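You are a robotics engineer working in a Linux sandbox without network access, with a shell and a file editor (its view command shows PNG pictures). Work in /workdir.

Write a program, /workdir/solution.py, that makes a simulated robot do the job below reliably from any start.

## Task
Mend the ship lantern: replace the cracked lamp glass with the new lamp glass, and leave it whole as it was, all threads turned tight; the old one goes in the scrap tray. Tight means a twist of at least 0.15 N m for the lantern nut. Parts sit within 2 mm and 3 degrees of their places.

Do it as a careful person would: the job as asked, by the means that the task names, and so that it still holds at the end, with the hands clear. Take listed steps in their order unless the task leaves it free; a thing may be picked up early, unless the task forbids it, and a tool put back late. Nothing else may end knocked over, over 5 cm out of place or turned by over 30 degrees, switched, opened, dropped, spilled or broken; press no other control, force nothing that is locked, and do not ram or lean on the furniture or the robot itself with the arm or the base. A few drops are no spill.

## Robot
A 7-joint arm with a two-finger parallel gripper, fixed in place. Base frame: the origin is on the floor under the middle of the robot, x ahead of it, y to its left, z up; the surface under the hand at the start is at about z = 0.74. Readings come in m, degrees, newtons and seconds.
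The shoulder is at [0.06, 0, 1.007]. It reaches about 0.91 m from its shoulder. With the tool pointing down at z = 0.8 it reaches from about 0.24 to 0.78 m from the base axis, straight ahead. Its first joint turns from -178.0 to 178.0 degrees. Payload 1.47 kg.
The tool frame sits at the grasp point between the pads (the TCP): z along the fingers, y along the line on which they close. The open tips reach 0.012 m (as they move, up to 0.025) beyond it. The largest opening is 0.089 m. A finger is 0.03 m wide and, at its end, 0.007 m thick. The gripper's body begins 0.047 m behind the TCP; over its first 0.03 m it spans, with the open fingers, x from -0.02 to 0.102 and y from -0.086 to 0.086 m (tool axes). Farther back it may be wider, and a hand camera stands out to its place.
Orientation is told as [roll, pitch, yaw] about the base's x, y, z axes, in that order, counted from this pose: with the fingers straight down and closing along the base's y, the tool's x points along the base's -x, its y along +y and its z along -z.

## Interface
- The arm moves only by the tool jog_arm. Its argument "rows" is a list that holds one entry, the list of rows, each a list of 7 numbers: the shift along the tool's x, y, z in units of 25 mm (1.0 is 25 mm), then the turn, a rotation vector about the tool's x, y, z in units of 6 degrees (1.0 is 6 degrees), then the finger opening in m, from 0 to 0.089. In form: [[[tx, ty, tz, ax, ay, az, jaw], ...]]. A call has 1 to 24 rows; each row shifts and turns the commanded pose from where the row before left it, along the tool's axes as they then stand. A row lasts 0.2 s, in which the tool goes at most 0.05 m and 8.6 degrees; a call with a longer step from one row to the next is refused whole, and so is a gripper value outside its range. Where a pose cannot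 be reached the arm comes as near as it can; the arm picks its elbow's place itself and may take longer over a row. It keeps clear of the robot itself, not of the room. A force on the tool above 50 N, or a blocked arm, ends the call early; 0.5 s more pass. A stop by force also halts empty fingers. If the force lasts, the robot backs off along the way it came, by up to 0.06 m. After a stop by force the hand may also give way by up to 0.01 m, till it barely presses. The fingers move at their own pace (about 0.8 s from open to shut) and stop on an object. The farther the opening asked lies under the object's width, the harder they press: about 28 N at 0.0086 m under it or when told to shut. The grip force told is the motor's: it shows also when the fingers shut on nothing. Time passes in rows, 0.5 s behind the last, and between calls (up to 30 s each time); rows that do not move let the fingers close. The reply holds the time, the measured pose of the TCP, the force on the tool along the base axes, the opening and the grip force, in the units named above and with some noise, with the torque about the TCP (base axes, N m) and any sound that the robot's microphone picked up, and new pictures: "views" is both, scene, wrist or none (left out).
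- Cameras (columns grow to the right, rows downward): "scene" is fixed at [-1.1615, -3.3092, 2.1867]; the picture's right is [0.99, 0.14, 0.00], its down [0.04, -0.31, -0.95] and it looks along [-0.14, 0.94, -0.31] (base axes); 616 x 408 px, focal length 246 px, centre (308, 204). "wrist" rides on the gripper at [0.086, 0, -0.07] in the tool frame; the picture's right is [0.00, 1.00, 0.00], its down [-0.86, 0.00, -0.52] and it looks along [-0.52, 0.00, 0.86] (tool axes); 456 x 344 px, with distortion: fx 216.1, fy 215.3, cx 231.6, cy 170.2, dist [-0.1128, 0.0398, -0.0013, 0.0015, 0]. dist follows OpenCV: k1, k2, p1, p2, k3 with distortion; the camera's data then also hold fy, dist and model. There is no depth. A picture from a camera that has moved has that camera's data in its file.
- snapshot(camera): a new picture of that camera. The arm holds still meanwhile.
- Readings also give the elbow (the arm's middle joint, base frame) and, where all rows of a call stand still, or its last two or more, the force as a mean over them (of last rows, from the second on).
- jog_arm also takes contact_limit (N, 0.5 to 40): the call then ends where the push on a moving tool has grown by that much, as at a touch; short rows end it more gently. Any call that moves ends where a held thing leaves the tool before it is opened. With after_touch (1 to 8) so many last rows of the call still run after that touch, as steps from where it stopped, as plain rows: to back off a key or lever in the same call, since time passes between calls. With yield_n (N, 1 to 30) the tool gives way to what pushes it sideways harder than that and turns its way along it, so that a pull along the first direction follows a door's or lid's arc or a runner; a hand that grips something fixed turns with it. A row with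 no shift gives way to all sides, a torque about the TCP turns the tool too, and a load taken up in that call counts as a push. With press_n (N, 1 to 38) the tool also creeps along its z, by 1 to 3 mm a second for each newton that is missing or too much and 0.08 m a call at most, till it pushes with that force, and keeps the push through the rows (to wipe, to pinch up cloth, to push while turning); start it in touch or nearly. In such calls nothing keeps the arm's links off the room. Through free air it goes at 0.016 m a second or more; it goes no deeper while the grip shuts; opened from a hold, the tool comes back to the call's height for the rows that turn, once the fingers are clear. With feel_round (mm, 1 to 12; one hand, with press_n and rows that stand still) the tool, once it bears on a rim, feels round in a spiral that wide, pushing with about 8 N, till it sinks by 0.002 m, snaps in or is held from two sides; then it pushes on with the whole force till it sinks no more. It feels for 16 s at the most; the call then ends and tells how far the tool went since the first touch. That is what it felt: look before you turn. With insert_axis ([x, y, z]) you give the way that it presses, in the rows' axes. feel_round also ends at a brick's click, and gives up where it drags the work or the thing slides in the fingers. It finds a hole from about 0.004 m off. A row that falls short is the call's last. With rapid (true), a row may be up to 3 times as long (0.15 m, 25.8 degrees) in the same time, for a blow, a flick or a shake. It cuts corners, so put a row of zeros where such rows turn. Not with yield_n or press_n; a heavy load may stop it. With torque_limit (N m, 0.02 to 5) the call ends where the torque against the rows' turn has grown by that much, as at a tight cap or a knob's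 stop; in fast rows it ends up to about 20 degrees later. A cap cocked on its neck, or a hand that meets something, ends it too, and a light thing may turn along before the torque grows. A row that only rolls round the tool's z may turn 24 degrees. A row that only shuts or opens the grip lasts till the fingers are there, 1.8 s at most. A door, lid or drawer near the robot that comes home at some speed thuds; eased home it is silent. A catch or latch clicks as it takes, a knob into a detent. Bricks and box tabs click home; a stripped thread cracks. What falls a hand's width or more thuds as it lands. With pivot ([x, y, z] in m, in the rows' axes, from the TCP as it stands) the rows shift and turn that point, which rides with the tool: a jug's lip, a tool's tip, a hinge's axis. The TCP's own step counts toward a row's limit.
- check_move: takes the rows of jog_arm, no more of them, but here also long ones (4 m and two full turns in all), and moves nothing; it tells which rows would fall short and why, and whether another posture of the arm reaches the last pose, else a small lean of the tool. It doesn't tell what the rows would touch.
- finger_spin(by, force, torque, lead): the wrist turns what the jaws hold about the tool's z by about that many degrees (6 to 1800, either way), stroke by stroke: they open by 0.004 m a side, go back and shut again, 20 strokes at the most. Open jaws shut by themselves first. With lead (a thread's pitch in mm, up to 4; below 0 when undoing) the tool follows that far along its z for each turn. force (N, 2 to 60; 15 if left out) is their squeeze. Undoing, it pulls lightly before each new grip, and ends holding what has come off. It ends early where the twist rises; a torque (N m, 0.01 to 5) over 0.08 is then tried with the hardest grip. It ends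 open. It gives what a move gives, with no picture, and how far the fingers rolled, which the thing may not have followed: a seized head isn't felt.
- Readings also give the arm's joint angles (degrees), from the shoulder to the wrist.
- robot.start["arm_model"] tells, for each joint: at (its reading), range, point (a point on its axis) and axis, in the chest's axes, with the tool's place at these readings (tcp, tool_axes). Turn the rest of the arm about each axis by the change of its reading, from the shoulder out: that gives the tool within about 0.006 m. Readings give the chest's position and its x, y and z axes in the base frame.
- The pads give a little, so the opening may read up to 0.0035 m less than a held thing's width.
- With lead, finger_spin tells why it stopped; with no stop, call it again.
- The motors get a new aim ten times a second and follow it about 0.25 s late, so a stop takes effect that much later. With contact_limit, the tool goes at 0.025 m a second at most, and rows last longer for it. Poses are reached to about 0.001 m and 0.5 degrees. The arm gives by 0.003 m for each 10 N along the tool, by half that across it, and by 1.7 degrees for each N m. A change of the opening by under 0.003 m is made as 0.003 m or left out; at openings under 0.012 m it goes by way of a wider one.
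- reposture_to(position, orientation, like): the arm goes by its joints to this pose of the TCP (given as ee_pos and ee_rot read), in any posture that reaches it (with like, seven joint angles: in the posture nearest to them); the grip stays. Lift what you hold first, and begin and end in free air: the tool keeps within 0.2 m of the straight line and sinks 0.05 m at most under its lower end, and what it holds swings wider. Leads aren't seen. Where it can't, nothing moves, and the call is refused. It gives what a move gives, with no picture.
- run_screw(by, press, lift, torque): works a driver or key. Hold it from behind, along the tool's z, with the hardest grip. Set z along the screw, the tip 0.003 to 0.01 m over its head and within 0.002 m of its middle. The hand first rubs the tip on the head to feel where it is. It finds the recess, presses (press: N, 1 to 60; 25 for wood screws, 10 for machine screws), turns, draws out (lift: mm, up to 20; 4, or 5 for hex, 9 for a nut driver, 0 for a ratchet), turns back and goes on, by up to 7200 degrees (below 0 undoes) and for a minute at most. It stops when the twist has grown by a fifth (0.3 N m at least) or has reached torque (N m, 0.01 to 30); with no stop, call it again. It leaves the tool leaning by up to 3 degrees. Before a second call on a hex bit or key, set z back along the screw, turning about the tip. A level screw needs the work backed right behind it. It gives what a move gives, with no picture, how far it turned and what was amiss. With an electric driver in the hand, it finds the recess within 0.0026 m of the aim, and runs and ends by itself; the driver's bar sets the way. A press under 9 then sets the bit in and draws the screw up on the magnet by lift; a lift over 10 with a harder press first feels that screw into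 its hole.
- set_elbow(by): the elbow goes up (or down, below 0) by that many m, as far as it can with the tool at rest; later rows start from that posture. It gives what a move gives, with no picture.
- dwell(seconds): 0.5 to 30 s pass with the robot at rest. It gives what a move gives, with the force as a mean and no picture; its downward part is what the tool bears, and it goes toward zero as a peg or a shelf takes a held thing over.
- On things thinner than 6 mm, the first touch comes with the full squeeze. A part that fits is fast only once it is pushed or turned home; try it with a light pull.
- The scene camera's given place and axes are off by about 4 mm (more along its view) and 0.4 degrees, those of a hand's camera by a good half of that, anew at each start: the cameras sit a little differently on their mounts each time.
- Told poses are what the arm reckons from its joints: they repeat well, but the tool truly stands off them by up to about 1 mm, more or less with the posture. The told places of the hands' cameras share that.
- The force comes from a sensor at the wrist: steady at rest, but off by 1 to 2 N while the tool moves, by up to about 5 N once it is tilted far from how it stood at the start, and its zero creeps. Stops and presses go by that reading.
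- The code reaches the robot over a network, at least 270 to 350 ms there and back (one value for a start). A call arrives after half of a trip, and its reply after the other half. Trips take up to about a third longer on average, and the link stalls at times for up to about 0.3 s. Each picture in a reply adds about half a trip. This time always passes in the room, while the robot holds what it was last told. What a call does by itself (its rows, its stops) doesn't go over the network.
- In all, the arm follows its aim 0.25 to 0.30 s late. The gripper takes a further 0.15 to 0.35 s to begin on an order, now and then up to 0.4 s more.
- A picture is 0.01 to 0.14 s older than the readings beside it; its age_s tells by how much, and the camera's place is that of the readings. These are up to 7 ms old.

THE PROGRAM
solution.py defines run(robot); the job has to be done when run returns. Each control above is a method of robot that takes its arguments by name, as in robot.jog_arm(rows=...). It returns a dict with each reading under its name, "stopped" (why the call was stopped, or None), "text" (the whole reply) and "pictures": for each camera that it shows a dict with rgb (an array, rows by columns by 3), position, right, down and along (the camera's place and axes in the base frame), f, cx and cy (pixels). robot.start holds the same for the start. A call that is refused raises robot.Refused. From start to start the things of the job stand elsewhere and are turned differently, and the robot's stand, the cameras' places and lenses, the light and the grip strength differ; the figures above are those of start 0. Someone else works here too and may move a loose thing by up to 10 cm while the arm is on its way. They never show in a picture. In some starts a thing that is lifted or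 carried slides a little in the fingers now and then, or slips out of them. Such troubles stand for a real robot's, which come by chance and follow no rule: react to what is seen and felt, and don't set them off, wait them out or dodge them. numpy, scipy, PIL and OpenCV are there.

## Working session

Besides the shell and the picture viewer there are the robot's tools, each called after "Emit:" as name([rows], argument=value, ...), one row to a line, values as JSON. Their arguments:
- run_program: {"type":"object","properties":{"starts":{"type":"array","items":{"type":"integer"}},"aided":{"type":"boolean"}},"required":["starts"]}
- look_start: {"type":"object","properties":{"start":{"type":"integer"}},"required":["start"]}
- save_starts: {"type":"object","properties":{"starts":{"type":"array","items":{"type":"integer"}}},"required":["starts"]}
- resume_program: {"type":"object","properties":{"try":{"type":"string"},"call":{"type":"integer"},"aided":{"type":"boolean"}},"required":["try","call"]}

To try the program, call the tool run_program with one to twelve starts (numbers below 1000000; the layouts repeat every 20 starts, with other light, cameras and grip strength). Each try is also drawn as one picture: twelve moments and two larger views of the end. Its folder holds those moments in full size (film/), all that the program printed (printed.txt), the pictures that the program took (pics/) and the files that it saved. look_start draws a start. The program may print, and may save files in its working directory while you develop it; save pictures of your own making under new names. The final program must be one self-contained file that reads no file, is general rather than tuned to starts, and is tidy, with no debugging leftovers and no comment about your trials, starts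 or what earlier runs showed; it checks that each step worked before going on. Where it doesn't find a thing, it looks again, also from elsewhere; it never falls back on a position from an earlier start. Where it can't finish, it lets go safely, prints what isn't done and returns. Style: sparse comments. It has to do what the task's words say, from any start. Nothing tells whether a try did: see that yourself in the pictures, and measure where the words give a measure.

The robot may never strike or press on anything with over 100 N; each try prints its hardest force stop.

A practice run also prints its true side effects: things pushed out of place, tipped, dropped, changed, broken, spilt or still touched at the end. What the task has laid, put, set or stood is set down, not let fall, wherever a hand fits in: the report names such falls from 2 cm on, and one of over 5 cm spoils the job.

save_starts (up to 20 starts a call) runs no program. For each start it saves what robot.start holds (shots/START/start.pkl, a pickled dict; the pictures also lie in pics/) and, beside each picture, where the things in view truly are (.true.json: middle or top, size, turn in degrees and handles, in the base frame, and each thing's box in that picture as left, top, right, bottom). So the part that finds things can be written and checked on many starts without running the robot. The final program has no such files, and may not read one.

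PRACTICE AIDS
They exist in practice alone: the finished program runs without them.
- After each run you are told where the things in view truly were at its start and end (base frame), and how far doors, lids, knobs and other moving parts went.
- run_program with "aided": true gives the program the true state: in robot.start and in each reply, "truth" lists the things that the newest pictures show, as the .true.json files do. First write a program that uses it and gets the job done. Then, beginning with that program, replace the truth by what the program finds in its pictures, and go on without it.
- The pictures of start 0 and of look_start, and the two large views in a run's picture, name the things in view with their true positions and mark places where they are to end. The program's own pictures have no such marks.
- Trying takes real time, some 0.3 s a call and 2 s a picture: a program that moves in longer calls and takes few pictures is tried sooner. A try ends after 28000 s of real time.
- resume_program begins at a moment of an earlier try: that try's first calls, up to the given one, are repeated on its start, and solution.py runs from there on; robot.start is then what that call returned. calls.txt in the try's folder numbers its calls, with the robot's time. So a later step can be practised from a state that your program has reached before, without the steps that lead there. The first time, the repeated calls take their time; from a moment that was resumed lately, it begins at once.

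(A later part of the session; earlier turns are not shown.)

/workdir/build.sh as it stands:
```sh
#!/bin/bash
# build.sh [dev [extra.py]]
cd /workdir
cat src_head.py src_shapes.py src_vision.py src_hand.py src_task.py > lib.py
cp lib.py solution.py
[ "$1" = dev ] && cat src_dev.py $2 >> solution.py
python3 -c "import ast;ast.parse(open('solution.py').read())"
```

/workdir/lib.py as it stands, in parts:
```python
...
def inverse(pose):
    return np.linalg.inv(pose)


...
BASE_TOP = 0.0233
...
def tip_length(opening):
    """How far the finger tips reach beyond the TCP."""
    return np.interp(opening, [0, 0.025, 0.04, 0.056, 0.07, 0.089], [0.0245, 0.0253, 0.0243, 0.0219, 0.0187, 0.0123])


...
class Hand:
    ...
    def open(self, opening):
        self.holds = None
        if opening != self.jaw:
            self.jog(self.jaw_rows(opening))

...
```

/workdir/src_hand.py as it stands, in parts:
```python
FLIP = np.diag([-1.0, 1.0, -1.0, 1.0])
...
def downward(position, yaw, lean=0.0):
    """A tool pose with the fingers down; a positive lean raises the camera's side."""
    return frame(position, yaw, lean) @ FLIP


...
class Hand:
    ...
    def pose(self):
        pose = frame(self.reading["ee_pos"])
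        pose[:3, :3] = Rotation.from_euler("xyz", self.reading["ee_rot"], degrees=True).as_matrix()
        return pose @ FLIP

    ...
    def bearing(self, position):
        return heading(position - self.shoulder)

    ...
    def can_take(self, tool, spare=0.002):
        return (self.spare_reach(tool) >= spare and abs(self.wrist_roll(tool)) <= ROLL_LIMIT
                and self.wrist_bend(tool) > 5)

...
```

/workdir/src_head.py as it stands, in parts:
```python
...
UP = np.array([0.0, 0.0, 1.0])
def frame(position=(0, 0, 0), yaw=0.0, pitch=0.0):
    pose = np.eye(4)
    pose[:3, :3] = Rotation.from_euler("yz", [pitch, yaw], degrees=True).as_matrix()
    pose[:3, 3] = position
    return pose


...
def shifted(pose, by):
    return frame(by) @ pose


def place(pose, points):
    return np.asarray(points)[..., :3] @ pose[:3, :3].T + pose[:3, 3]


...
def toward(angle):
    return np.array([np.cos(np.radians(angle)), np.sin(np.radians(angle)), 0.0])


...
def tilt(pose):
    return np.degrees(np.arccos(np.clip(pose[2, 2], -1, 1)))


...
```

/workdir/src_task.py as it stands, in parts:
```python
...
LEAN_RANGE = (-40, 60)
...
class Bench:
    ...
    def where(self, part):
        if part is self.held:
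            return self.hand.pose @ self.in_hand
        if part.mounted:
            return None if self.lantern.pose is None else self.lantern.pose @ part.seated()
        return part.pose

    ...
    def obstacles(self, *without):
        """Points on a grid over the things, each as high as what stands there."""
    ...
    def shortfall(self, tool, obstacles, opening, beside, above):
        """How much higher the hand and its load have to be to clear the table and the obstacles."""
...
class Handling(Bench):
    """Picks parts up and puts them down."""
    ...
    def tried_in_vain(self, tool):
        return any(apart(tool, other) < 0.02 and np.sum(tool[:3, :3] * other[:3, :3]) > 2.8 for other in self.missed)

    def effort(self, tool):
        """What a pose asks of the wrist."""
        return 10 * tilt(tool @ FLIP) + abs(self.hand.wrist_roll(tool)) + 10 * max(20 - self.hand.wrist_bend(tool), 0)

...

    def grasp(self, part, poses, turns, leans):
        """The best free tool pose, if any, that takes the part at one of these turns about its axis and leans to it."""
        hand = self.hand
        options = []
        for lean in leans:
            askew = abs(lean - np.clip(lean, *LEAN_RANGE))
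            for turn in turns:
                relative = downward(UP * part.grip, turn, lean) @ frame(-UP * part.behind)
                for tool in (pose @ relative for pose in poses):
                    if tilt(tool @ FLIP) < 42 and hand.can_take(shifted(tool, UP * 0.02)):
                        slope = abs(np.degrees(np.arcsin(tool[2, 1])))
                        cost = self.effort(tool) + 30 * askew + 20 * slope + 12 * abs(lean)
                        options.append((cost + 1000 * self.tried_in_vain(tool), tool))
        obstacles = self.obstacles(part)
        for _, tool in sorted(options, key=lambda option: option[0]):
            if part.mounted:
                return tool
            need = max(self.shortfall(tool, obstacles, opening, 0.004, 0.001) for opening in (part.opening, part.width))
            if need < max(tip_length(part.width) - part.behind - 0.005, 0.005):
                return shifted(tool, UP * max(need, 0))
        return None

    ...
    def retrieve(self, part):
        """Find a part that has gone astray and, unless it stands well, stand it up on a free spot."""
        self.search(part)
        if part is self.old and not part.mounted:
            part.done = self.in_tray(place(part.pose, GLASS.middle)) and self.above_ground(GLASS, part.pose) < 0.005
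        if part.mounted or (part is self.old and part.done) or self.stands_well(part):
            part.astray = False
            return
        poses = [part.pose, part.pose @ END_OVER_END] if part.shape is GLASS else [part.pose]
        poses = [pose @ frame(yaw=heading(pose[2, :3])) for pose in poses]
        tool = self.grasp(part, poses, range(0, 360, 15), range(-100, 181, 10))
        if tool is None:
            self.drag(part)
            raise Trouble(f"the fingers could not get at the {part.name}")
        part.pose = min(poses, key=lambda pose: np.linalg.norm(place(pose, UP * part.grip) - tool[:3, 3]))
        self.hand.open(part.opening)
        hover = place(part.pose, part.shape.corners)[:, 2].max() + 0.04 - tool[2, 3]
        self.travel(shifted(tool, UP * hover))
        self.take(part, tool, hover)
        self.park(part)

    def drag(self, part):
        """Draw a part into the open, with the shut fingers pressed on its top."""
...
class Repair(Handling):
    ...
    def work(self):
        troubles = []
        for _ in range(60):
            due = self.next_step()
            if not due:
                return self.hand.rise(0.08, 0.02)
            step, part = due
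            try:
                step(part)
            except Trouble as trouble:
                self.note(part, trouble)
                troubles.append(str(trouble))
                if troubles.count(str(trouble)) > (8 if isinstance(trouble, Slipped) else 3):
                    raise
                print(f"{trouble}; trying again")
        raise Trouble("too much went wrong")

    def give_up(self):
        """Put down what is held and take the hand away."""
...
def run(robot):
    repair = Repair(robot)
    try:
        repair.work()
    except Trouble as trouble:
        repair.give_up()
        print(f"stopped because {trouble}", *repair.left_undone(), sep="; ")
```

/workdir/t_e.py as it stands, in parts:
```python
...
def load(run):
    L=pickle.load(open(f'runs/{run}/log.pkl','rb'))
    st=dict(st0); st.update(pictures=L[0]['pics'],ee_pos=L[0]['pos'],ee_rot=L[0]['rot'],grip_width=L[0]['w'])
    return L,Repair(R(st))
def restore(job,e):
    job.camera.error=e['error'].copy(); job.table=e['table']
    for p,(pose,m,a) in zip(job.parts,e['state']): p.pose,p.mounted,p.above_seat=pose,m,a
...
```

```bash
cd /workdir && cat src_vision.py; cat lg.py; cat sc_near.py
```

```text
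SKY = 2.5


def ramp(value, low, high):
    return np.clip((value - low) / (high - low), 0, 1).astype(np.float32)


def chroma(rgb):
    soft = cv2.GaussianBlur(rgb.astype(np.float32), (0, 0), 0.8) + 6
    return np.log(soft[..., 0] / soft[..., 1]), np.log(soft[..., 2] / soft[..., 1]), soft


class Camera:
    """The wrist camera: its place on the hand, its error there and the colour of the table."""

    def __init__(self, picture, tool):
        told = frame(picture["position"])
        told[:3, :3] = Rotation.from_matrix(np.c_[picture["right"], picture["down"], picture["along"]]).as_matrix()
        self.mount = inverse(tool) @ told
        self.error = np.zeros(6)
        red, blue, _ = chroma(picture["rgb"])
        rows, columns = red.shape
        middle = np.s_[rows // 10:rows // 2, columns // 4:columns * 2 // 3]
        self.table_colour = np.median(red[middle]), np.median(blue[middle])


class View:
    """One picture, freed of distortion, with a map of how brassy, red, blue or table-like it is."""

    BORDER = 30

    def __init__(self, camera, picture, tool, opening):
        self.camera, self.tool = camera, tool
        self.told = tool @ camera.mount
        self.focus = np.array([picture["f"], picture.get("fy", picture["f"])])
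        self.centre = np.array([picture["cx"], picture["cy"]]) + self.BORDER
        lens = np.array([[self.focus[0], 0, picture["cx"]], [0, self.focus[1], picture["cy"]], [0, 0, 1]])
        ideal = lens.copy()
        ideal[:2, 2] = self.centre
        rows, columns = picture["rgb"].shape[:2]
        size = (columns + 2 * self.BORDER, rows + 2 * self.BORDER)
        distortion = np.array(picture.get("dist", np.zeros(5)), float)
        xs, ys = cv2.initUndistortRectifyMap(lens, distortion, None, ideal, size, cv2.CV_32FC1)
        rgb = cv2.remap(picture["rgb"], xs, ys, cv2.INTER_CUBIC, borderMode=cv2.BORDER_REPLICATE)
        self.clear = (xs > 2) & (xs < columns - 3) & (ys > 2) & (ys < rows - 3)
        self.clear &= ~self.cover([(Shape(None, fingers(opening) + [PALM]), self.tool)])

        red, blue, self.rgb = chroma(rgb)
        red, blue = red - camera.table_colour[0], blue - camera.table_colour[1]
        lit = ramp(self.rgb.max(axis=2), 25, 40)
        glare = ramp(self.rgb[..., 0], 215, 245) * ramp(red, 0.0, 0.08)
        bluish = ramp(blue, 0.16, 0.32) * ramp(self.rgb[..., 2], 38, 52)
        self.maps = {
            "brass": np.maximum(ramp(-blue, 0.15, 0.65) * ramp(0.45 - blue * 0.5 - red, -0.1, 0.1) * lit, glare),
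            "red": ramp(red, 0.1, 0.45) * ramp(red + blue * 0.7, -0.05, 0.15) * lit,
            "blue": cv2.morphologyEx(bluish, cv2.MORPH_CLOSE, cv2.getStructuringElement(cv2.MORPH_ELLIPSE, (19, 19))),
            "table": ramp(-red, -0.2, -0.1) * ramp(blue, -0.3, -0.2) * ramp(-blue, -0.5, -0.35) * lit,
        }

    @property
    def pose(self):
        return self.told @ nudge(self.camera.error)

    def project(self, points, eye=None):
        seen = place(inverse(self.pose if eye is None else eye), points)
        return seen[..., :2] / np.maximum(seen[..., 2:], 0.005) * self.focus + self.centre

    def at_height(self, pixels, z):
        pixels, eye = np.asarray(pixels, float), self.pose
        flat = (pixels - self.centre) / self.focus
        ray = np.concatenate([flat, np.ones_like(flat[..., :1])], axis=-1) @ eye[:3, :3].T
        return eye[:3, 3] + ray * (z - eye[2, 3]) / np.minimum(ray[..., 2:], -1e-3)

    def paint(self, layer, corners, value):
        hull = cv2.convexHull(np.round(self.project(corners) * 8).astype(np.int32))
        cv2.fillConvexPoly(layer, hull, value, shift=3)

    def cover(self, bodies):
        mask = np.zeros(self.clear.shape, np.uint8)
        for shape, pose in bodies:
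            for solid in shape.solids:
                self.paint(mask, place(pose, solid), 1)
        return mask > 0

    def skyline(self, bodies, colour):
        """For each pixel, the height below which an edge of this colour cannot be seen."""
        heights = np.zeros(self.clear.shape, np.float32)
        solids = [(place(pose, solid), shape.colour) for shape, pose in bodies for solid in shape.solids]
        tops = [SKY if own == colour else corners[:, 2].max() for corners, own in solids]
        for index in np.argsort(tops):
            self.paint(heights, solids[index][0], tops[index])
        return np.where(self.clear, heights, SKY)

    def table_top(self):
        """Mask of the table top with all that stands on it."""
        count, labels, stats, _ = cv2.connectedComponentsWithStats(
            cv2.morphologyEx(np.uint8((self.maps["table"] > 0.5) & self.clear), cv2.MORPH_OPEN, np.ones((7, 7))))
        mask = np.zeros(self.clear.shape, np.uint8)
        if count > 1:
            largest = 1 + stats[1:, cv2.CC_STAT_AREA].argmax()
            cv2.fillConvexPoly(mask, cv2.convexHull(cv2.findNonZero(np.uint8(labels == largest))), 1)
        return mask > 0

    def likeness(self, shape):
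        if shape.radius > 0.064 and shape.colour == "brass":
            return np.maximum(self.maps["brass"], self.maps["red"])
        return self.maps[shape.colour]

    def match(self, shape, pose, others, reach=16):
        """Slide the shape's silhouette over the picture; returns the best pose and its contrast."""
        inside = self.cover([(shape, pose)])
        if not inside.any():
            return pose, 0.0
        around = (cv2.dilate(np.uint8(inside), np.ones((9, 9))) > 0) & ~inside
        x, y, w, h = cv2.boundingRect(np.uint8(around | inside))
        middle = place(pose, shape.middle)
        valid = np.float32(self.skyline(others, shape.colour) < middle[2])
        window = np.s_[y:y + h + 2 * reach, x:x + w + 2 * reach]
        seen, alike = (np.pad(layer, reach)[window] for layer in (valid, valid * self.likeness(shape)))
        means = []
        for mask in (inside, around):
            template = np.float32(mask[y:y + h, x:x + w])
            area = cv2.matchTemplate(seen, template, cv2.TM_CCORR)
            means.append(cv2.matchTemplate(alike, template, cv2.TM_CCORR) / np.maximum(area, 0.5 * template.sum() + 1))
        score = means[0] - means[1]
        row, column = np.unravel_index(score.argmax(), score.shape)
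        moved = self.at_height(self.project(middle) + (column - reach, row - reach), middle[2])
        return shifted(pose, moved - middle), score.max()

    def blobs(self, shape, others, z):
        """Places on the table where a patch has the shape's colour and roughly its size."""
        alike = [body for body in others if body[0].colour == shape.colour]
        known = cv2.dilate(np.uint8(self.cover(alike)), np.ones((5, 5))) > 0
        mask = np.uint8((self.likeness(shape) > 0.7) & self.clear & self.table_top() & ~known)
        mask = cv2.morphologyEx(mask, cv2.MORPH_CLOSE, np.ones((5, 5)))
        _, _, stats, centres = cv2.connectedComponentsWithStats(mask)
        places = []
        for area, centre in zip(stats[1:, cv2.CC_STAT_AREA], centres[1:]):
            if area >= 15:
                spot = self.at_height(centre, z + shape.height / 3) * (1, 1, 0) + UP * z
                if 0.15 < area / (self.cover([(shape, frame(spot))]).sum() + 1) < 2.5:
                    places.append(spot)
        return places

    def rim(self, solid, pose):
        """Points along the outline of a convex solid, with their pixels and outward normals."""
        pixels = self.project(place(pose, solid))
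        order = cv2.convexHull(pixels.astype(np.float32), returnPoints=False)[:, 0]
        loop = np.append(order, order[0])
        run = np.append(0, np.cumsum(np.linalg.norm(np.diff(pixels[loop], axis=0), axis=1)))
        stops = np.linspace(0, run[-1], int(np.clip(run[-1] / 1.5, 12, 240)), endpoint=False)
        points = np.stack([np.interp(stops, run, column) for column in solid[loop].T], axis=1)
        side = np.clip(np.searchsorted(run, stops, side="right") - 1, 0, len(order) - 1)
        along = pixels[loop[side + 1]] - pixels[loop[side]]
        normals = np.c_[along[:, 1], -along[:, 0]] / (np.linalg.norm(along, axis=1)[:, None] + 1e-9)
        spots = self.project(place(pose, points))
        normals *= np.sign(np.sum(normals * (spots - pixels.mean(axis=0)), axis=1))[:, None]
        return points, spots, normals

    def edges(self, shape, pose, others, reach):
        """Pair points of the shape's outline with the edges found within reach (pixels) of them."""
        hidden = self.skyline(others, shape.colour)
        taken = np.where(self.cover([(shape, pose)]), SKY, hidden)
        found = []
        for solids, blocked, kind in ((shape.outline, taken, "outline"), (shape.holes, hidden, "hole"),
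                                      (shape.creases, hidden, "crease")):
            if not solids or (kind != "outline" and tilt(pose) > 45):
                continue
            points, spots, normals = map(np.concatenate, zip(*(self.rim(s, pose) for s in solids)))
            free = place(pose, points)[:, 2] > np.max([sample(blocked, spots + 2 * normals, SKY),
                                                       sample(blocked, spots + 4 * normals, SKY),
                                                       sample(hidden, spots - normals, SKY)], axis=0)
            if free.any():
                points, spots, normals = points[free], spots[free], normals[free]
                offsets, weights = self.cross(spots, normals, reach, kind, shape.colour)
                found.append((points, spots + normals * offsets[:, None], normals, weights))
        return [np.concatenate(part) for part in zip(*found)]

    def cross(self, spots, normals, reach, kind, colour):
        steps = np.arange(-reach - 3, reach + 3.01, 0.5)
        line = spots[:, None] + normals[:, None] * steps[:, None]
        slope = gaussian_filter1d(sample(self.rgb, line), 1.2, axis=1, order=1, mode="nearest") * 2
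        strength = np.linalg.norm(slope, axis=2)
        if kind == "outline":
            likeness = sample(self.maps[colour], line)
            gate = np.clip(np.roll(likeness, 4, axis=1) - np.roll(likeness, -4, axis=1), 0, 1)
        else:
            gate = (slope.sum(axis=2) > 0) * 1.0 if kind == "hole" else np.ones_like(strength)
        peak = (strength >= np.roll(strength, 1, axis=1)) & (strength > np.roll(strength, -1, axis=1))
        score = peak * gate * np.sqrt(strength) * np.exp(-0.5 * (steps / reach) ** 2) * (np.abs(steps) <= reach)
        rows, best = np.arange(len(spots)), np.clip(score.argmax(axis=1), 1, len(steps) - 2)
        before, top, after = (strength[rows, best + k] for k in (-1, 0, 1))
        offsets = steps[best] + 0.25 * np.clip((after - before) / (2 * top - before - after + 1e-6), -1, 1)
        return offsets, (score[rows, best] > 0) * ramp(top, 2.5, 10) * ramp(gate[rows, best], 0.1, 0.5)


def sample(image, pixels, outside=0):
    grid = np.float32(pixels if pixels.ndim == 3 else pixels[:, None])
    values = cv2.remap(image.astype(np.float32), grid[..., 0], grid[..., 1], cv2.INTER_LINEAR, borderValue=outside)
    return values if pixels.ndim == 3 else values[:, 0]


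def fit(views, shape, pose, slack, others=(), reaches=(6, 4, 3, 2, 2), camera_slack=None):
    """Fit a pose to the edges in the views; slack is how far each of its six freedoms may be off.

    With camera_slack the camera's error is fitted too. Returns the pose and the share of edges that agree.
    """
    camera = views[0].camera
    spread = np.r_[slack, np.zeros(6) if camera_slack is None else camera_slack]
    free = np.flatnonzero(spread)
    state = np.r_[np.zeros(6), camera.error]
    start, share = pose, 0.0

    def misses(values, pairs):
        body = start @ nudge(values[:6])
        return np.concatenate([
            np.sum((view.project(place(body, points), view.told @ nudge(values[6:])) - spots) * normals, axis=1)
            for view, (points, spots, normals, _) in pairs])

    for reach in reaches:
        pairs = [(view, view.edges(shape, pose, others, reach)) for view in views]
        pairs = [pair for pair in pairs if pair[1]]
        if sum(len(found[0]) for _, found in pairs) < 12:
            return pose, 0.0
        weights = np.concatenate([found[3] for _, found in pairs])
        for _ in range(4):
            miss = misses(state, pairs)
            slopes = np.stack([misses(state + np.eye(12)[k] * 1e-5, pairs) - miss for k in free], axis=1) / 1e-5
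            trust = weights / (1 + (miss / (0.25 * reach)) ** 2)
            prior = 1 / spread[free] ** 2
            state[free] -= np.linalg.solve(slopes.T * trust @ slopes + np.diag(prior),
                                           slopes.T @ (trust * miss) + prior * state[free])
        pose, camera.error = start @ nudge(state[:6]), state[6:].copy()
        share = np.mean((np.abs(misses(state, pairs)) < 1.0) & (weights > 0.2))
    return pose, share


def crossing(views, points):
    """The place nearest to the lines of sight through these points."""
    eyes = [view.pose[:3, 3] for view in views]
    rays = [(point - eye) / np.linalg.norm(point - eye) for point, eye in zip(points, eyes)]
    across = [np.eye(3) - np.outer(ray, ray) for ray in rays]
    return np.linalg.solve(sum(across), sum(a @ eye for a, eye in zip(across, eyes)))


def fit_any_way(views, shape, near, others):
    """Fit a shape that may lie in any way near a point; returns the likeliest poses with their merits."""
    guesses = []
    for pose in shape.rests:
        middle = near
        for reach in (40, 8):
            pose = shifted(pose, middle - place(pose, shape.middle))
            poses, contrasts = zip(*(view.match(shape, pose, others, reach) for view in views))
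            middle = crossing(views, [place(p, shape.middle) for p in poses])
        guesses.append((np.mean(contrasts), shifted(pose, middle - place(pose, shape.middle))))
    slack = [0.005] * 3 + [0.2, 0.2, 0.2 if shape is HOOD else 0]
    fits = [fit(views, shape, pose, slack, others, (8, 6, 4, 3, 2, 2))
            for _, pose in sorted(guesses, key=lambda guess: -guess[0])[:14]]
    return [(pose, share * np.mean([view.match(shape, pose, others, 1)[1] for view in views])) for pose, share in fits]
import sys,re
# lg.py RUN from to [nostroke]
import os
f=f'runs/{sys.argv[1]}/log.txt'
t=open(f if os.path.exists(f) else f'runs/{sys.argv[1]}/printed.txt').read().split('\n'); a,b=int(sys.argv[2]),int(sys.argv[3]); n=0
for l in t:
    m=re.match(r'(\d+) ',l)
    if m: n=int(m.group(1))
    if a<=n<=b and l.strip():
        if len(sys.argv)>4 and re.search(sys.argv[4],l): continue
        l=re.sub(r' Mz\S+','',l).replace(', ',' ').replace('move<','').replace('check_lantern_and_grip','clg').replace('0.0000','0').replace('     ',' ')
        print(l.strip()[:170])
_dr = Handling.drag
def _drag(self, part):
    n = self.hand.robot.n; _dr(self, part); print('DRAG', 'call %d lean %.0f' % (self.hand.robot.n, tilt(self.hand.pose @ FLIP)) if self.hand.robot.n > n else 'impossible')
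Handling.drag = _drag
def SCENARIO(job):
    hand = job.hand
    job.survey(job.lantern)
    nut = job.nuts[0]
    job.unscrew(nut); hand.rise(0.013, 0.004); job.check_grip(job.look())
    for k in range(5):
        c = job.lantern.pose[:3, 3]
        a = RNG.uniform(-100, 100); r = RNG.uniform(0.066, 0.088)
        spot = c + toward(hand.bearing(c) + 180 + a) * r
        tools = [downward(spot + UP * 0.05, y) for y in range(0, 360, 15)]
        obst = job.obstacles(); tools = [shifted(t, UP * max(0, job.shortfall(t, obst, 0.035, 0.006, 0.006))) for t in tools if hand.can_take(t, 0.02)]
        tool = min(tools, key=lambda t: t[2, 3])
        job.travel(tool); job.let_go(); nut.astray = True; job.stuck_at = nut
        print('--- drop a%.0f r%.0f z%.0f call %d' % (a, r * 1000, (tool[2, 3] - job.table - 0.029) * 1000, hand.robot.n))
        n = 0
        for _ in range(20):
            step, part = job.next_step()
            if step.__name__ not in ('get_clear', 'park', 'retrieve'): break
            try: step(part)
            except Trouble as t:
                print(t); job.note(part, t); n += 1
                if n > 3: print('FAILED'); return
        print('lantern', np.round(job.lantern.pose[:2, 3] - c[:2], 3), 'OK at', hand.reading['time'])
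        try: job.pick_up(nut)
        except Trouble as t: print('pick', t); return
```

```bash
cd /workdir && cat src_dev.py; python3 lg.py 023_start105 50 70; cat runs/023_start105/printed.txt
```

```text
# ---------------- development wrapper ----------------
import pickle, sys, traceback
LOG = []
def _caller():
    names = []; f = sys._getframe(2)
    while f:
        n = f.f_code.co_name
        if n not in ('jog', 'follow', '<genexpr>', '<listcomp>', 'attempt', 'run', 'call', 'wrapped_method', 'look', '<module>', 'fit', 'move_along', 'work', '_work', '_examine', '_touch', '_check_grip', 'move') and f.f_globals is globals(): names.append(n)
        f = f.f_back
    return '<'.join(names[:3])
def _p(T): return '(%.4f %.4f %.4f y%.1f t%.1f)' % (*T[:3, 3], heading(T[:3, 0]), tilt(T))
class Spy:
    def __init__(s, robot):
        s.robot = robot; s.start = robot.start; s.Refused = robot.Refused; s.n = 0; s.last = robot.start; s.seen = {}
        LOG.append(dict(tag='start', pics={'wrist': robot.start['pictures']['wrist']}, w=robot.start['grip_width'], pos=robot.start['ee_pos'], rot=robot.start['ee_rot'], truth=robot.start.get('truth')))
        s.truth(robot.start)
    def truth(s, r):
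        out = []
        for t in r.get('truth') or []:
            c = t.get('centre') or t.get('top'); key = (t['name'], tuple(c), t['yaw'] if 'nut' not in t['name'] else 0, t.get('tilt'))
            if key not in s.seen: s.seen[key] = 1; out.append('%s%s y%d t%s' % (t['name'].replace('lantern ', '').replace(' lamp glass', ''), c, t['yaw'], t.get('tilt')))
        if out: print('     TRUE', '; '.join(out))
    def __getattr__(s, name):
        def call(**k):
            dropped = name == 'jog_arm' and _maybe_drop(s, k)
            r = getattr(s.robot, name)(**k); s.n += 1; who = _caller()
            if dropped and not r['stopped']: r['stopped'] = 'emulated drop'
            if 'left the tool' in (r['stopped'] or '') and not dropped: print('REAL SLIP', JOB[0].held and JOB[0].held.name, 'call', s.n)
            if k.get('views') == 'wrist':
                s.last = r
                LOG.append(dict(tag=who, n=s.n, pics=r['pictures'], w=r['grip_width'], pos=r['ee_pos'], rot=r['ee_rot'], truth=r.get('truth')))
                print('%d PIC %d %s %s w%.4f F%s %s' % (s.n, len(LOG) - 1, who, r['ee_pos'], r['grip_width'], r['force'], r['stopped'] or '')); s.truth(r)
            else:
                s.last = r; j = r['joint angles']
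                extra = [l for l in r['text'].split('\n') if l.split(':')[0] not in ('time','ee_pos','ee_rot','force','mean force','moment','grip_width','finger_force','joint angles','elbow','chest position','chest axes') and not l.startswith(('joints allow', 'stopped in row'))]
                st = r['stopped'] or ''
                if 'as much as was asked' in st: st = 'TOUCH'
                if 'torque grew' in st: st = 'TORQUE'
                print('%d %.0fs %s %s %s F%s Mz%.2f w%.4f/%.0f J%s %s %s' % (s.n, r['time'], who, r['ee_pos'], r['ee_rot'], r['force'], r['moment'][2], r['grip_width'], r['finger_force'], [round(a) for a in j], st, extra or ''))
            return r
        return call
_fit = fit
def fit(views, shape, pose, *a, **k):
    p, share = _fit(views, shape, pose, *a, **k)
    d = (p[:3, 3] - pose[:3, 3]) * 1000
    if a[2:] in (((8, 5, 3, 2, 2),), ((8, 6, 4, 3, 2, 2),)): return p, share
    print('     fit %s n%d r%.0f %s d(%.1f %.1f %.1f) share %.2f' % (_caller(), len(views), shape.radius * 1000, _p(p), *d, share), np.round(np.r_[views[0].camera.error[:3] * 1000, np.degrees(views[0].camera.error[3:])], 2) if k.get('camera_slack') else '')
    if LOG: LOG[-1].setdefault('fits', []).append((shape.solids, p, views[0].camera.error.copy()))
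    return p, share
UNDO = False
_grip = Repair.check_grip
def _check_grip(self, view):
    before = self.in_hand; _grip(self, view); d = inverse(before) @ self.in_hand
    print('     inhand', np.round(self.in_hand[:3, 3] * 1000, 1), 'tilt %.1f' % tilt(self.in_hand @ FLIP))
    if np.linalg.norm(d[:3, 3]) > 0.0025 or tilt(d) > 2: print('SLID', self.held.name, 'call', self.hand.robot.n, np.round(d[:3, 3] * 1000, 1), round(tilt(d), 1))
Repair.check_grip = _check_grip

JOB = []; DROPS = []
DROP_RATE, MAX_DROPS = 0.0, 4
RNG = np.random.default_rng()
def _maybe_drop(spy, k):
    job = JOB[0]; rows = k['rows'][0]
    if not (job.held and job.hand.holds) or len(k) > 2 or len(rows) < 4 or len(DROPS) >= MAX_DROPS or job.held.astray: return False
    hits = np.flatnonzero(RNG.random(len(rows)) < DROP_RATE)
    if not len(hits): return False
    n = min(hits[0], 18); rows = [list(r) for r in (rows + [[0] * 6 + rows[-1][6:]] * 6)[:n + 6]]
    for r in rows[n:n + 3]: r[6] = job.held.width + 0.006
    rows[-1][:6] = [0] * 6
    k['rows'] = [rows]; DROPS.append(1); print('DROP', job.held.name, 'call', spy.n + 1)
    return True
_ex = Bench.examine
def _examine(self, part, views, near):
    ok = _ex(self, part, views, near); key = part.name.split()[0]
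    if ok: LOG[-1].setdefault('fits', []).append((part.shape.solids, part.pose, self.camera.error.copy())); LOG[-2].setdefault('fits', []).append(LOG[-1]['fits'][-1])
    LOG[-1]['examine'] = dict(name=part.name, near=near, error=self.camera.error.copy(), table=self.table, state=[(p.pose, p.mounted, p.above_seat) for p in self.parts], me=self.parts.index(part))
    mid = place(part.pose, part.shape.middle) if ok else near
    true = [t for l in LOG[-2:] for t in l.get('truth') or [] if key in t['name']]
    t = min(true, key=lambda t: np.linalg.norm(np.array(t['centre']) - mid), default=None)
    print('EXAM pic', len(LOG) - 1, part.name, (np.round(mid, 3), round(tilt(part.pose))) if ok else 'no', 'true', t and (t['centre'], t.get('tilt')))
    return ok
Bench.examine = _examine
_tc = Repair.touch
def _touch(self, point):
    left = _tc(self, point); print('     touch %.1f' % (left * 1000)); return left
Repair.touch = _touch
_wk = Repair.work
def _work(self):
    JOB.append(self)
    if SCENARIO: return SCENARIO(self)
    _wk(self)
    print('JOB DONE at', self.hand.reading['time'])
Repair.work = _work
SCENARIO = None
_run = run
def run(robot):
    out = sys.stdout; sys.stdout = open('log.txt', 'w')
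    try:
        _run(Spy(robot))
    except Exception:
        traceback.print_exc(file=sys.stdout)
    finally:
        sys.stdout.close(); sys.stdout = out
        pickle.dump(LOG, open('log.pkl', 'wb'))
        for l in open('log.txt'):
            if l.strip() and not l[0].isdigit() and not l.startswith('     '): print(l.rstrip()[:150])
50 130s roll_to<look_round<search [0.43 -0.5679 0.9151] [-0.2 -0.1 22.8] F[0.2 0.3 -0.1] w0.0885/0 J[-42 50 -28 56 22 78 91]
51 PIC 10 look_round<search<retrieve [0.4301 -0.5683 0.9149] w0.0885 F[0.3 0.4 -0.2]
fit measure<search<retrieve n2 r66 (0.4296 -0.5679 0.7399 y21.0 t0.0) d(-0.1 0.2 0.0) share 0.87
fit on_seat<search<retrieve n2 r12 (0.3819 -0.5894 0.8442 y21.0 t0.0) d(1.8 -2.5 0.3) share 0.24
fit on_seat<search<retrieve n2 r12 (0.3799 -0.5868 0.8469 y21.0 t0.0) d(-0.2 0.1 -0.0) share 0.23
fit on_seat<search<retrieve n2 r12 (0.3813 -0.5861 0.8483 y21.0 t0.0) d(1.2 0.8 -1.6) share 0.20
EXAM pic 10 nut no true ([0.479 -0.549 0.851] 0)
52 137s travel<survey_views<search [0.368 -0.4681 1.0694] [-0.2 26.9 123.1] F[0.4 0.5 -0.2] w0.0885/0 J[-29 -4 -27 114 -3 43 2]
53 PIC 11 survey_views<search<retrieve [0.3678 -0.4689 1.0695] w0.0885 F[0.4 0.4 -0.1]
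54 141s travel<look_round<search [0.3852 -0.4961 0.9145] [-0.1 -0.1 -136.9] F[0.2 0.4 -0.1] w0.0885/0 J[-39 28 -22 90 11 64 -107]
55 PIC 12 look_round<search<retrieve [0.385 -0.4961 0.9146] w0.0885 F[0.3 0.3 -0.1]
56 145s roll_to<look_round<search [0.3844 -0.4965 0.9155] [0.0 0.1 23.1] F[0.1 0.0 0.1] w0.0885/0 J[-16 38 -55 89 33 70 80]
57 PIC 13 look_round<search<retrieve [0.3842 -0.496 0.9153] w0.0885 F[0.2 0.2 -0.1]
EXAM pic 13 nut (array([ 0.385 -0.495  0.746]) 1) true ([0.385 -0.495 0.747] 0)
58 151s open<drag<_drag [0.3841 -0.496 0.9153] [0.0 0.0 23.1] F[0.3 0.2 -0.1] w0/19 J[-16 38 -55 89 33 70 80]
59 153s travel<drag<_drag [0.3689 -0.4953 0.7962] [-0.1 -9.9 0.1] F[0.3 0.2 -0.3] w0/20 J[-19 44 -50 102 53 54 86]
60 156s feel_down<drag<_drag [0.3691 -0.4957 0.7776] [-0.1 -9.9 0.1] F[0.3 0.4 0.4] w0/19 J[-20 46 -48 102 55 52 85] TOUCH
61 158s feel_down<drag<_drag [0.3692 -0.4958 0.7775] [-0.1 -9.9 0.1] F[0.1 0.1 -0.1] w0/19 J[-20 46 -48 102 55 52 85] TOUCH
62 161s drag<_drag<retrieve [0.3426 -0.4448 0.7666] [-0.5 -10.1 0.2] F[1.7 -1.8 4.2] w0/19 J[-14 38 -49 117 56 45 81]
DRAG call 62 lean 10
the fingers could not get at the nut
63 163s open<get_clear<SCENARIO [0.3423 -0.4445 0.767] [-0.4 -10.0 0.2] F[0.4 -0.1 1.2] w0.0347/0 J[-14 38 -49 117 56 45 81]
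64 165s rise<get_clear<SCENARIO [0.3417 -0.4437 0.8032] [0.1 -10.0 0.1] F[0.4 0.3 0.0] w0.0347/0 J[-11 34 -53 117 51 48 85]
65 167s open<look_round<search [0.3416 -0.4438 0.803] [0.1 -10.0 0.1] F[0.2 0.5 0.1] w0.0888/0 J[-11 34 -53 117 51 48 85]
66 173s travel<look_round<search [0.407 -0.5368 0.9118] [-0.1 -2.4 167.2] F[0.4 0.3 -0.2] w0.0888/0 J[-39 41 -28 71 17 73 -53]
67 175s travel<look_round<search [0.43 -0.5679 0.9155] [-0.1 -0.1 -137.0] F[0.3 0.2 0.0] w0.0888/0 J[-49 48 -16 56 12 77 -105]
68 PIC 14 look_round<search<retrieve [0.4296 -0.5678 0.9151] w0.0888 F[0.1 0.4 -0.1]
TRUE nut[0.387 -0.496 0.747] y-111 t0
69 179s roll_to<look_round<search [0.429 -0.5677 0.9149] [0.1 0.0 22.6] F[0.0 0.4 0.1] w0.0888/0 J[-35 54 -45 55 36 82 86]
70 PIC 15 look_round<search<retrieve [0.4291 -0.5676 0.915] w0.0888 F[0.1 0.4 0.1]
fit measure<search<retrieve n2 r66 (0.4297 -0.5680 0.7399 y21.2 t0.0) d(0.0 -0.0 0.0) share 0.87
fit on_seat<search<retrieve n2 r12 (0.3818 -0.5894 0.8444 y21.2 t0.0) d(1.5 -2.3 0.5) share 0.21
fit on_seat<search<retrieve n2 r12 (0.3796 -0.5873 0.8463 y21.2 t0.0) d(-0.7 -0.1 -0.6) share 0.17
fit on_seat<search<retrieve n2 r12 (0.3786 -0.5850 0.8487 y21.2 t0.0) d(-1.7 2.1 -1.2) share 0.22
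EXAM pic 15 nut no true ([0.479 -0.549 0.851] 0)
--- drop a-1 r85 z25 call 44
EXAM pic 10 nut no true ([0.479, -0.549, 0.851], 0)
EXAM pic 13 nut (array([ 0.385, -0.495,  0.746]), 1) true ([0.385, -0.495, 0.747], 0)
DRAG call 62 lean 10
the fingers could not get at the nut
EXAM pic 15 nut no true ([0.479, -0.549, 0.851], 0)
EXAM pic 18 nut (array([ 0.388, -0.496,  0.747]), 2) true ([0.387, -0.496, 0.747], 0)
DRAG call 82 lean 10
the fingers could not get at the nut
EXAM pic 20 nut no true ([0.479, -0.549, 0.851], 0)
EXAM pic 23 nut (array([ 0.388, -0.501,  0.747]), 5) true ([0.387, -0.501, 0.747], 0)
DRAG call 101 lean 11
the fingers could not get at the nut
EXAM pic 25 nut no true ([0.479, -0.549, 0.851], 0)
EXAM pic 28 nut (array([ 0.39 , -0.502,  0.747]), 5) true ([0.389, -0.501, 0.747], 0)
DRAG call 121 lean 10
the fingers could not get at the nut
FAILED
```

```bash
cd /workdir && cat t_drag.py; grep -h DRAG runs/023_*/printed.txt | sort | uniq -c | sort -rn | head -40; nproc
```

```text
import time
from t_e import *
class Go(Exception): pass
def trav(t): raise Go(t)
for run,i in (('022_start107',62),('022_start104',20),('021_start9',17)):
    L,job=load(run); e=L[i]['examine']; restore(job,e); part=job.parts[e['me']]
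    job.hand.open=lambda o:0; job.travel=trav
    def can():
        job.missed=[]
        try: job.drag(part); return '-'
        except Go as g: return int(round(tilt(g.args[0]@FLIP)))
    t=time.time(); print(run,can(),time.time()-t)
    c=job.lantern.pose[:3,3]
    for rad,z in ((0.047,BASE_TOP),(0.056,BASE_TOP),(0.078,0),(0.09,0),(0.10,0)):
        out=[]
        for a in range(0,360,30):
            part.pose=frame(c+toward(job.hand.bearing(c)+a)*rad+UP*z); out.append(can())
        print(rad,out)
      4 DRAG impossible
      2 DRAG call 82 lean 10
      2 DRAG call 63 lean 0
      1 DRAG call 88 lean 10
      1 DRAG call 63 lean 10
      1 DRAG call 62 lean 10
      1 DRAG call 62 lean 0
      1 DRAG call 61 lean 0
      1 DRAG call 252 lean 11
      1 DRAG call 234 lean 11
      1 DRAG call 234 lean 0
      1 DRAG call 232 lean 10
      1 DRAG call 214 lean 10
      1 DRAG call 189 lean 0
      1 DRAG call 179 lean 11
      1 DRAG call 170 lean 10
      1 DRAG call 167 lean 10
      1 DRAG call 149 lean 10
      1 DRAG call 146 lean 10
      1 DRAG call 121 lean 10
      1 DRAG call 105 lean 10
      1 DRAG call 101 lean 11
2
```

```bash
cd /workdir && cat t_e.py; cat > t_push.py <<'EOF'
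import time
from t_e import *
def push(self, part):
    hand, others, everything = self.hand, self.obstacles(part), self.obstacles()
    corners = place(part.pose, part.shape.corners)
    foot = place(part.pose, part.shape.middle) * (1, 1, 0) + UP * (corners[:, 2].min() + 0.004)
    walls = others[others[:, 2] > foot[2] + 0.004] - foot
    def room(way):
        return sum(np.linalg.norm((walls - toward(way) * d)[:, :2], axis=1).min() for d in (0.005, 0.02, 0.06))
    def free(tool, obstacles):
        return hand.can_take(shifted(tool, UP * 0.01)) and self.shortfall(tool, obstacles, 0, 0.002, 0.001) < 0
    options = []
    for way in sorted(range(0, 360, 10), key=room)[:-19:-1]:
        if np.linalg.norm((walls - toward(way) * 0.01)[:, :2], axis=1).min() < np.linalg.norm(walls[:, :2], axis=1).min() - 0.0005: continue
        start = foot - toward(way) * (((foot - corners) @ toward(way)).max() + 0.014)
        for turn, lean, side in product((90, -90), range(-40, 41, 10), (0, -0.01, 0.01)):
            tool = downward(start + UP * 0.016 * abs(np.sin(np.radians(lean))), way + turn, lean) @ frame((side, 0, -tip_length(0)))
            options.append((self.effort(tool) - 3000 * room(way), tool, toward(way) * 0.07))
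    for _, tool, way in sorted(options, key=lambda o: o[0]):
        if free(tool, everything) and all(free(shifted(tool, way * s), others) for s in (0.25, 0.5, 1)):
            return tool
class Go(Exception): pass
def trav(t): raise Go(t)
for run,i in (('022_start107',62),('022_start104',20),('021_start9',17),('023_start105',13)):
    L,job=load(run); e=L[i]['examine']; restore(job,e); part=job.parts[e['me']]
    job.hand.open=lambda o:0; job.travel=trav
    def can():
        job.missed=[]
        g=job.grasp(part,[part.pose],range(0,360,15),range(-100,181,10))
        if g is not None: return 'G'
        try: job.drag(part); d='-'
        except Go as g: d=int(round(tilt(g.args[0]@FLIP)))
        p=push(job,part)
        return '%s/%s'%(d,'-' if p is None else int(round(tilt(p@FLIP))))
    t=time.time(); print(run,can(),time.time()-t, np.linalg.norm((job.lantern.pose[:3,3]-job.hand.shoulder)[:2]))
    c=job.lantern.pose[:3,3]
    for rad,z in ((0.047,BASE_TOP),(0.078,0),(0.085,0),(0.092,0),(0.10,0)):
        out=[]
        for a in range(0,360,30):
            part.pose=frame(c+toward(job.hand.bearing(c)+a)*rad+UP*z); out.append(can())
        print(rad,' '.join('%6s'%o for o in out),flush=True)
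EOF
timeout 560 python3 t_push.py
```

```text
# replay examine records: t_e.py RUN...
import sys,pickle,numpy as np
from lib import *
class R:
    def __init__(s,st): s.start=st
st0=pickle.load(open('shots/0/start.pkl','rb'))
def tool(l):
    p=frame(l['pos']); p[:3,:3]=Rotation.from_euler('xyz',l['rot'],degrees=True).as_matrix(); return p@FLIP
def load(run):
    L=pickle.load(open(f'runs/{run}/log.pkl','rb'))
    st=dict(st0); st.update(pictures=L[0]['pics'],ee_pos=L[0]['pos'],ee_rot=L[0]['rot'],grip_width=L[0]['w'])
    return L,Repair(R(st))
def restore(job,e):
    job.camera.error=e['error'].copy(); job.table=e['table']
    for p,(pose,m,a) in zip(job.parts,e['state']): p.pose,p.mounted,p.above_seat=pose,m,a
if __name__=='__main__':
  for run in sys.argv[1:]:
    L,job=load(run)
    for i,l in enumerate(L):
        if 'examine' not in l: continue
        e=l['examine']; restore(job,e); part=job.parts[e['me']]
        views=[View(job.camera,k['pics']['wrist'],tool(k),k['w']) for k in L[i-1:i+1]]
        true=[t for k in L[i-1:i+1] for t in k.get('truth') or [] if part.name.split()[0] in t['name']]
        t=min(true,key=lambda t:np.linalg.norm(np.array(t['centre'])-e['near']),default=None)
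        fits=sorted(fit_any_way(views,part.shape,e['near'],job.bodies(part)),key=lambda f:-f[1])
        seen=[];out=[]
        for pose,m in fits:
            k=round(tilt(pose)/6)
            if k in seen: continue
            seen.append(k); out.append('t%d g%.1f m%.2f'%(tilt(pose),1000*job.above_ground(part.shape,pose),m))
        ok=job.examine(part,views,e['near'])
        print(run,i,part.name,'true',t and (t['centre'],t.get('tilt')),'->',ok and (np.round(place(part.pose,part.shape.middle),3),round(tilt(part.pose))),'|','; '.join(out[:5]))
022_start107 10/20 1.53255295753479 0.6624754489797287
0.047    -/-    -/-    -/-    -/-  10/10  10/10   10/-   10/-    -/-    -/-    -/-    -/-
0.078    -/-    -/-   20/-  10/10   0/10   0/10   10/-  10/10  10/10  10/10    -/-    -/-
0.085    -/-    -/-   20/-      G      G      G   0/10      G      G      G    -/-    -/-
0.092    -/-    -/-   20/-      G      G      G      G      G      G      G      G    -/-
0.1    -/-    -/-      G      G      G      G      G      G      G      G      G    -/-
022_start104 0/- 1.516904354095459 0.6608307650607208
0.047    -/-    -/-    -/-   10/-    -/-   20/-  10/20  10/10  10/10   10/-    -/-    -/-
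0.078    -/-    -/-    0/-    -/-   10/-  10/10   10/-   0/10    0/0  10/10   10/-    -/-
0.085    -/-    -/-    0/-      G      G      G   0/10      G      G      G   10/-    -/-
0.092    -/-    -/-      G   0/10      G      G      G      G      G      G   10/-    -/-
0.1    -/-    -/-      G      G      G      G      G      G      G      G      G    -/-
021_start9 G 0.12091207504272461 0.6734222595103808
0.047    -/-    -/-    -/-    -/-  10/10  10/10  10/10   20/-    -/-    -/-    -/-    -/-
0.078    -/-    -/-    -/-  10/10  10/10    0/0   10/-  10/10  10/10  10/10   20/-    -/-
0.085    -/-    -/-    -/-      G      G      G  10/10      G      G      G   20/-    -/-
0.092    -/-    -/-   20/-      G      G      G      G      G      G      G   20/-    -/-
0.1    -/-    -/-  20/30      G      G      G      G      G      G      G      G    -/-
023_start105 10/0 1.8216419219970703 0.6776146067123628
0.047    -/-    -/-    -/-    -/-  10/20  10/10   10/-   10/-    -/-    -/-    -/-    -/-
0.078    -/-    -/-    -/-   10/-  10/10    0/0   10/-   0/10  10/10  10/10    -/-    -/-
0.085    -/-    -/-    -/-      G      G      G   10/0      G      G      G    -/-    -/-
0.092    -/-    -/-   20/-      G      G      G      G      G      G      G    -/-    -/-
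0.1    -/-    -/-   30/-      G      G      G      G      G      G      G      G    -/-
```

```bash
cd /workdir && cat > t_side.py <<'EOF'
import time
from t_e import *
class Go(Exception): pass
def trav(t): raise Go(t)
def grasp(self, part, poses, turns, leans, sides):
    hand = self.hand
    options = []
    for lean, turn, side in product(leans, turns, sides):
        askew = abs(lean - np.clip(lean, *LEAN_RANGE))
        relative = downward(UP * part.grip, turn, lean) @ frame((side, 0, -part.behind))
        for tool in (pose @ relative for pose in poses):
            if tilt(tool @ FLIP) < 42 and hand.can_take(shifted(tool, UP * 0.02)):
                slope = abs(np.degrees(np.arcsin(tool[2, 1])))
                cost = self.effort(tool) + 30 * askew + 20 * slope + 12 * abs(lean)
                options.append((cost + 1000 * self.tried_in_vain(tool), tool))
    obstacles = self.obstacles(part)
    for _, tool in sorted(options, key=lambda option: option[0]):
        need = max(self.shortfall(tool, obstacles, opening, 0.004, 0.001) for opening in (part.opening, part.width))
        if need < max(tip_length(part.width) - part.behind - 0.005, 0.005):
            return shifted(tool, UP * max(need, 0))
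for run,i in (('022_start107',62),('022_start104',20),('021_start9',17),('023_start105',13)):
    L,job=load(run); e=L[i]['examine']; restore(job,e); part=job.parts[e['me']]
    job.hand.open=lambda o:0; job.travel=trav
    def can():
        job.missed=[]
        g=job.grasp(part,[part.pose],range(0,360,15),range(-100,181,10))
        if g is not None: return 'G'
        g=grasp(job,part,[part.pose],range(0,360,15),range(-100,181,10),(-0.01,0.01))
        try: job.drag(part); d='-'
        except Go as e: d=int(round(tilt(e.args[0]@FLIP)))
        return '%s/%s'%(d,'-' if g is None else 'S%d'%round(tilt(g@FLIP)))
    t=time.time(); print(run,can(),time.time()-t, np.linalg.norm((job.lantern.pose[:3,3]-job.hand.shoulder)[:2]))
    c=job.lantern.pose[:3,3]
    for rad,z in ((0.047,BASE_TOP),(0.078,0),(0.085,0),(0.092,0),(0.10,0)):
        out=[]
        for a in range(0,360,30):
            part.pose=frame(c+toward(job.hand.bearing(c)+a)*rad+UP*z); out.append(can())
        print(rad,' '.join('%6s'%o for o in out),flush=True)
EOF
timeout 560 python3 t_side.py
```

```text
022_start107 10/- 0.943899393081665 0.6624754489797287
0.047    -/-    -/-    -/-    -/-   10/- 10/S10   10/-   10/-    -/-    -/-    -/-    -/-
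0.078    -/-    -/-   20/-   10/-  0/S10  0/S10   10/- 10/S10   10/-   10/-    -/-    -/-
0.085    -/-    -/-   20/-      G      G      G  0/S10      G      G      G   -/S0    -/-
0.092    -/-    -/-   20/-      G      G      G      G      G      G      G      G    -/-
0.1    -/-    -/-      G      G      G      G      G      G      G      G      G  -/S10
022_start104 0/- 0.9820046424865723 0.6608307650607208
0.047    -/-    -/-  -/S10   10/-    -/-   20/-   10/- 10/S10 10/S10   10/-    -/-    -/-
0.078    -/-    -/-    0/-    -/-   10/- 10/S10   10/-  0/S10  0/S10   10/-   10/-    -/-
0.085    -/-    -/-   0/S0      G      G      G  0/S10      G      G      G 10/S10    -/-
0.092    -/-    -/-      G   0/S0      G      G      G      G      G      G 10/S10    -/-
0.1    -/-  -/S10      G      G      G      G      G      G      G      G      G    -/-
021_start9 G 0.11674952507019043 0.6734222595103808
0.047    -/-    -/-    -/-    -/- 10/S10 10/S10   10/-   20/-    -/-    -/-    -/-    -/-
0.078    -/-    -/-    -/-   10/- 10/S10   0/S0   10/- 10/S10   10/-   10/-   20/-    -/-
0.085    -/-    -/-    -/-      G      G      G 10/S10      G      G      G   20/-    -/-
0.092    -/-    -/-   20/-      G      G      G      G      G      G      G   20/-    -/-
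0.1    -/-    -/-   20/-      G      G      G      G      G      G      G      G    -/-
023_start105 10/S10 1.3286972045898438 0.6776146067123628
0.047    -/-    -/-    -/-    -/-   10/- 10/S10   10/-   10/-    -/-    -/-    -/-    -/-
0.078    -/-    -/-    -/-   10/-   10/-  0/S10   10/-  0/S10   10/-   10/-    -/-    -/-
0.085    -/-    -/-    -/-      G      G      G 10/S10      G      G      G    -/-    -/-
0.092    -/-    -/-   20/-      G      G      G      G      G      G      G    -/-    -/-
0.1    -/-    -/- 30/S40      G      G      G      G      G      G      G      G    -/-
```

```bash
cd /workdir && python3 - <<'EOF'
s=open('src_task.py').read()
old=s[s.index("    def grasp(self, part, poses, turns, leans):"):s.index("        obstacles = self.obstacles(part)\n        for _, tool in sorted(options, key=lambda option: option[0]):\n            if part.mounted")]
new='''    def grasp(self, part, poses, turns, leans, sides=(0,)):
        """The best free tool pose, if any, among these turns about the part's axis, leans to it and shifts aside."""
        hand = self.hand
        options = []
        for lean, turn, side in product(leans, turns, sides):
            askew = abs(lean - np.clip(lean, *LEAN_RANGE))
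            relative = downward(UP * part.grip, turn, lean) @ frame((side, 0, -part.behind))
            for tool in (pose @ relative for pose in poses):
                if tilt(tool @ FLIP) < 42 and hand.can_take(shifted(tool, UP * 0.02)):
                    slope = abs(np.degrees(np.arcsin(tool[2, 1])))
                    cost = self.effort(tool) + 30 * askew + 20 * slope + 12 * abs(lean) + 80000 * abs(side)
                    options.append((cost + 1000 * self.tried_in_vain(tool), tool))
'''
s=s.replace(old,new)
s=s.replace("tool = self.grasp(part, poses, range(0, 360, 15), range(-100, 181, 10))","tool = self.grasp(part, poses, range(0, 360, 15), range(-100, 181, 10), (0, -0.01, 0.01))")
s=s.replace("(8 if isinstance(trouble, Slipped) else 3)","(8 if isinstance(trouble, Slipped) else 4)")
s=s.replace("""        repair.work()
    except Trouble as trouble:
        repair.give_up()""","""        repair.work()
    except Exception as trouble:
        repair.give_up()""")
open('src_task.py','w').write(s)
EOF
sed -i 's/if n > 3: print/if n > 4: print/' sc_near.py
cat >> sc_near.py <<'EOF'
_tk = Handling.take
def _take(self, part, tool, hover):
    off = place(inverse(tool), place(self.where(part), UP * part.grip))[0]
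    if abs(off) > 0.006: print('SIDE GRASP call %d off %.0f lean %.0f' % (self.hand.robot.n, off * 1000, tilt(tool @ FLIP)))
    _tk(self, part, tool, hover)
Handling.take = _take
EOF
./build.sh dev sc_near.py; awk 'length>120' lib.py
```

```text
(no output)
```

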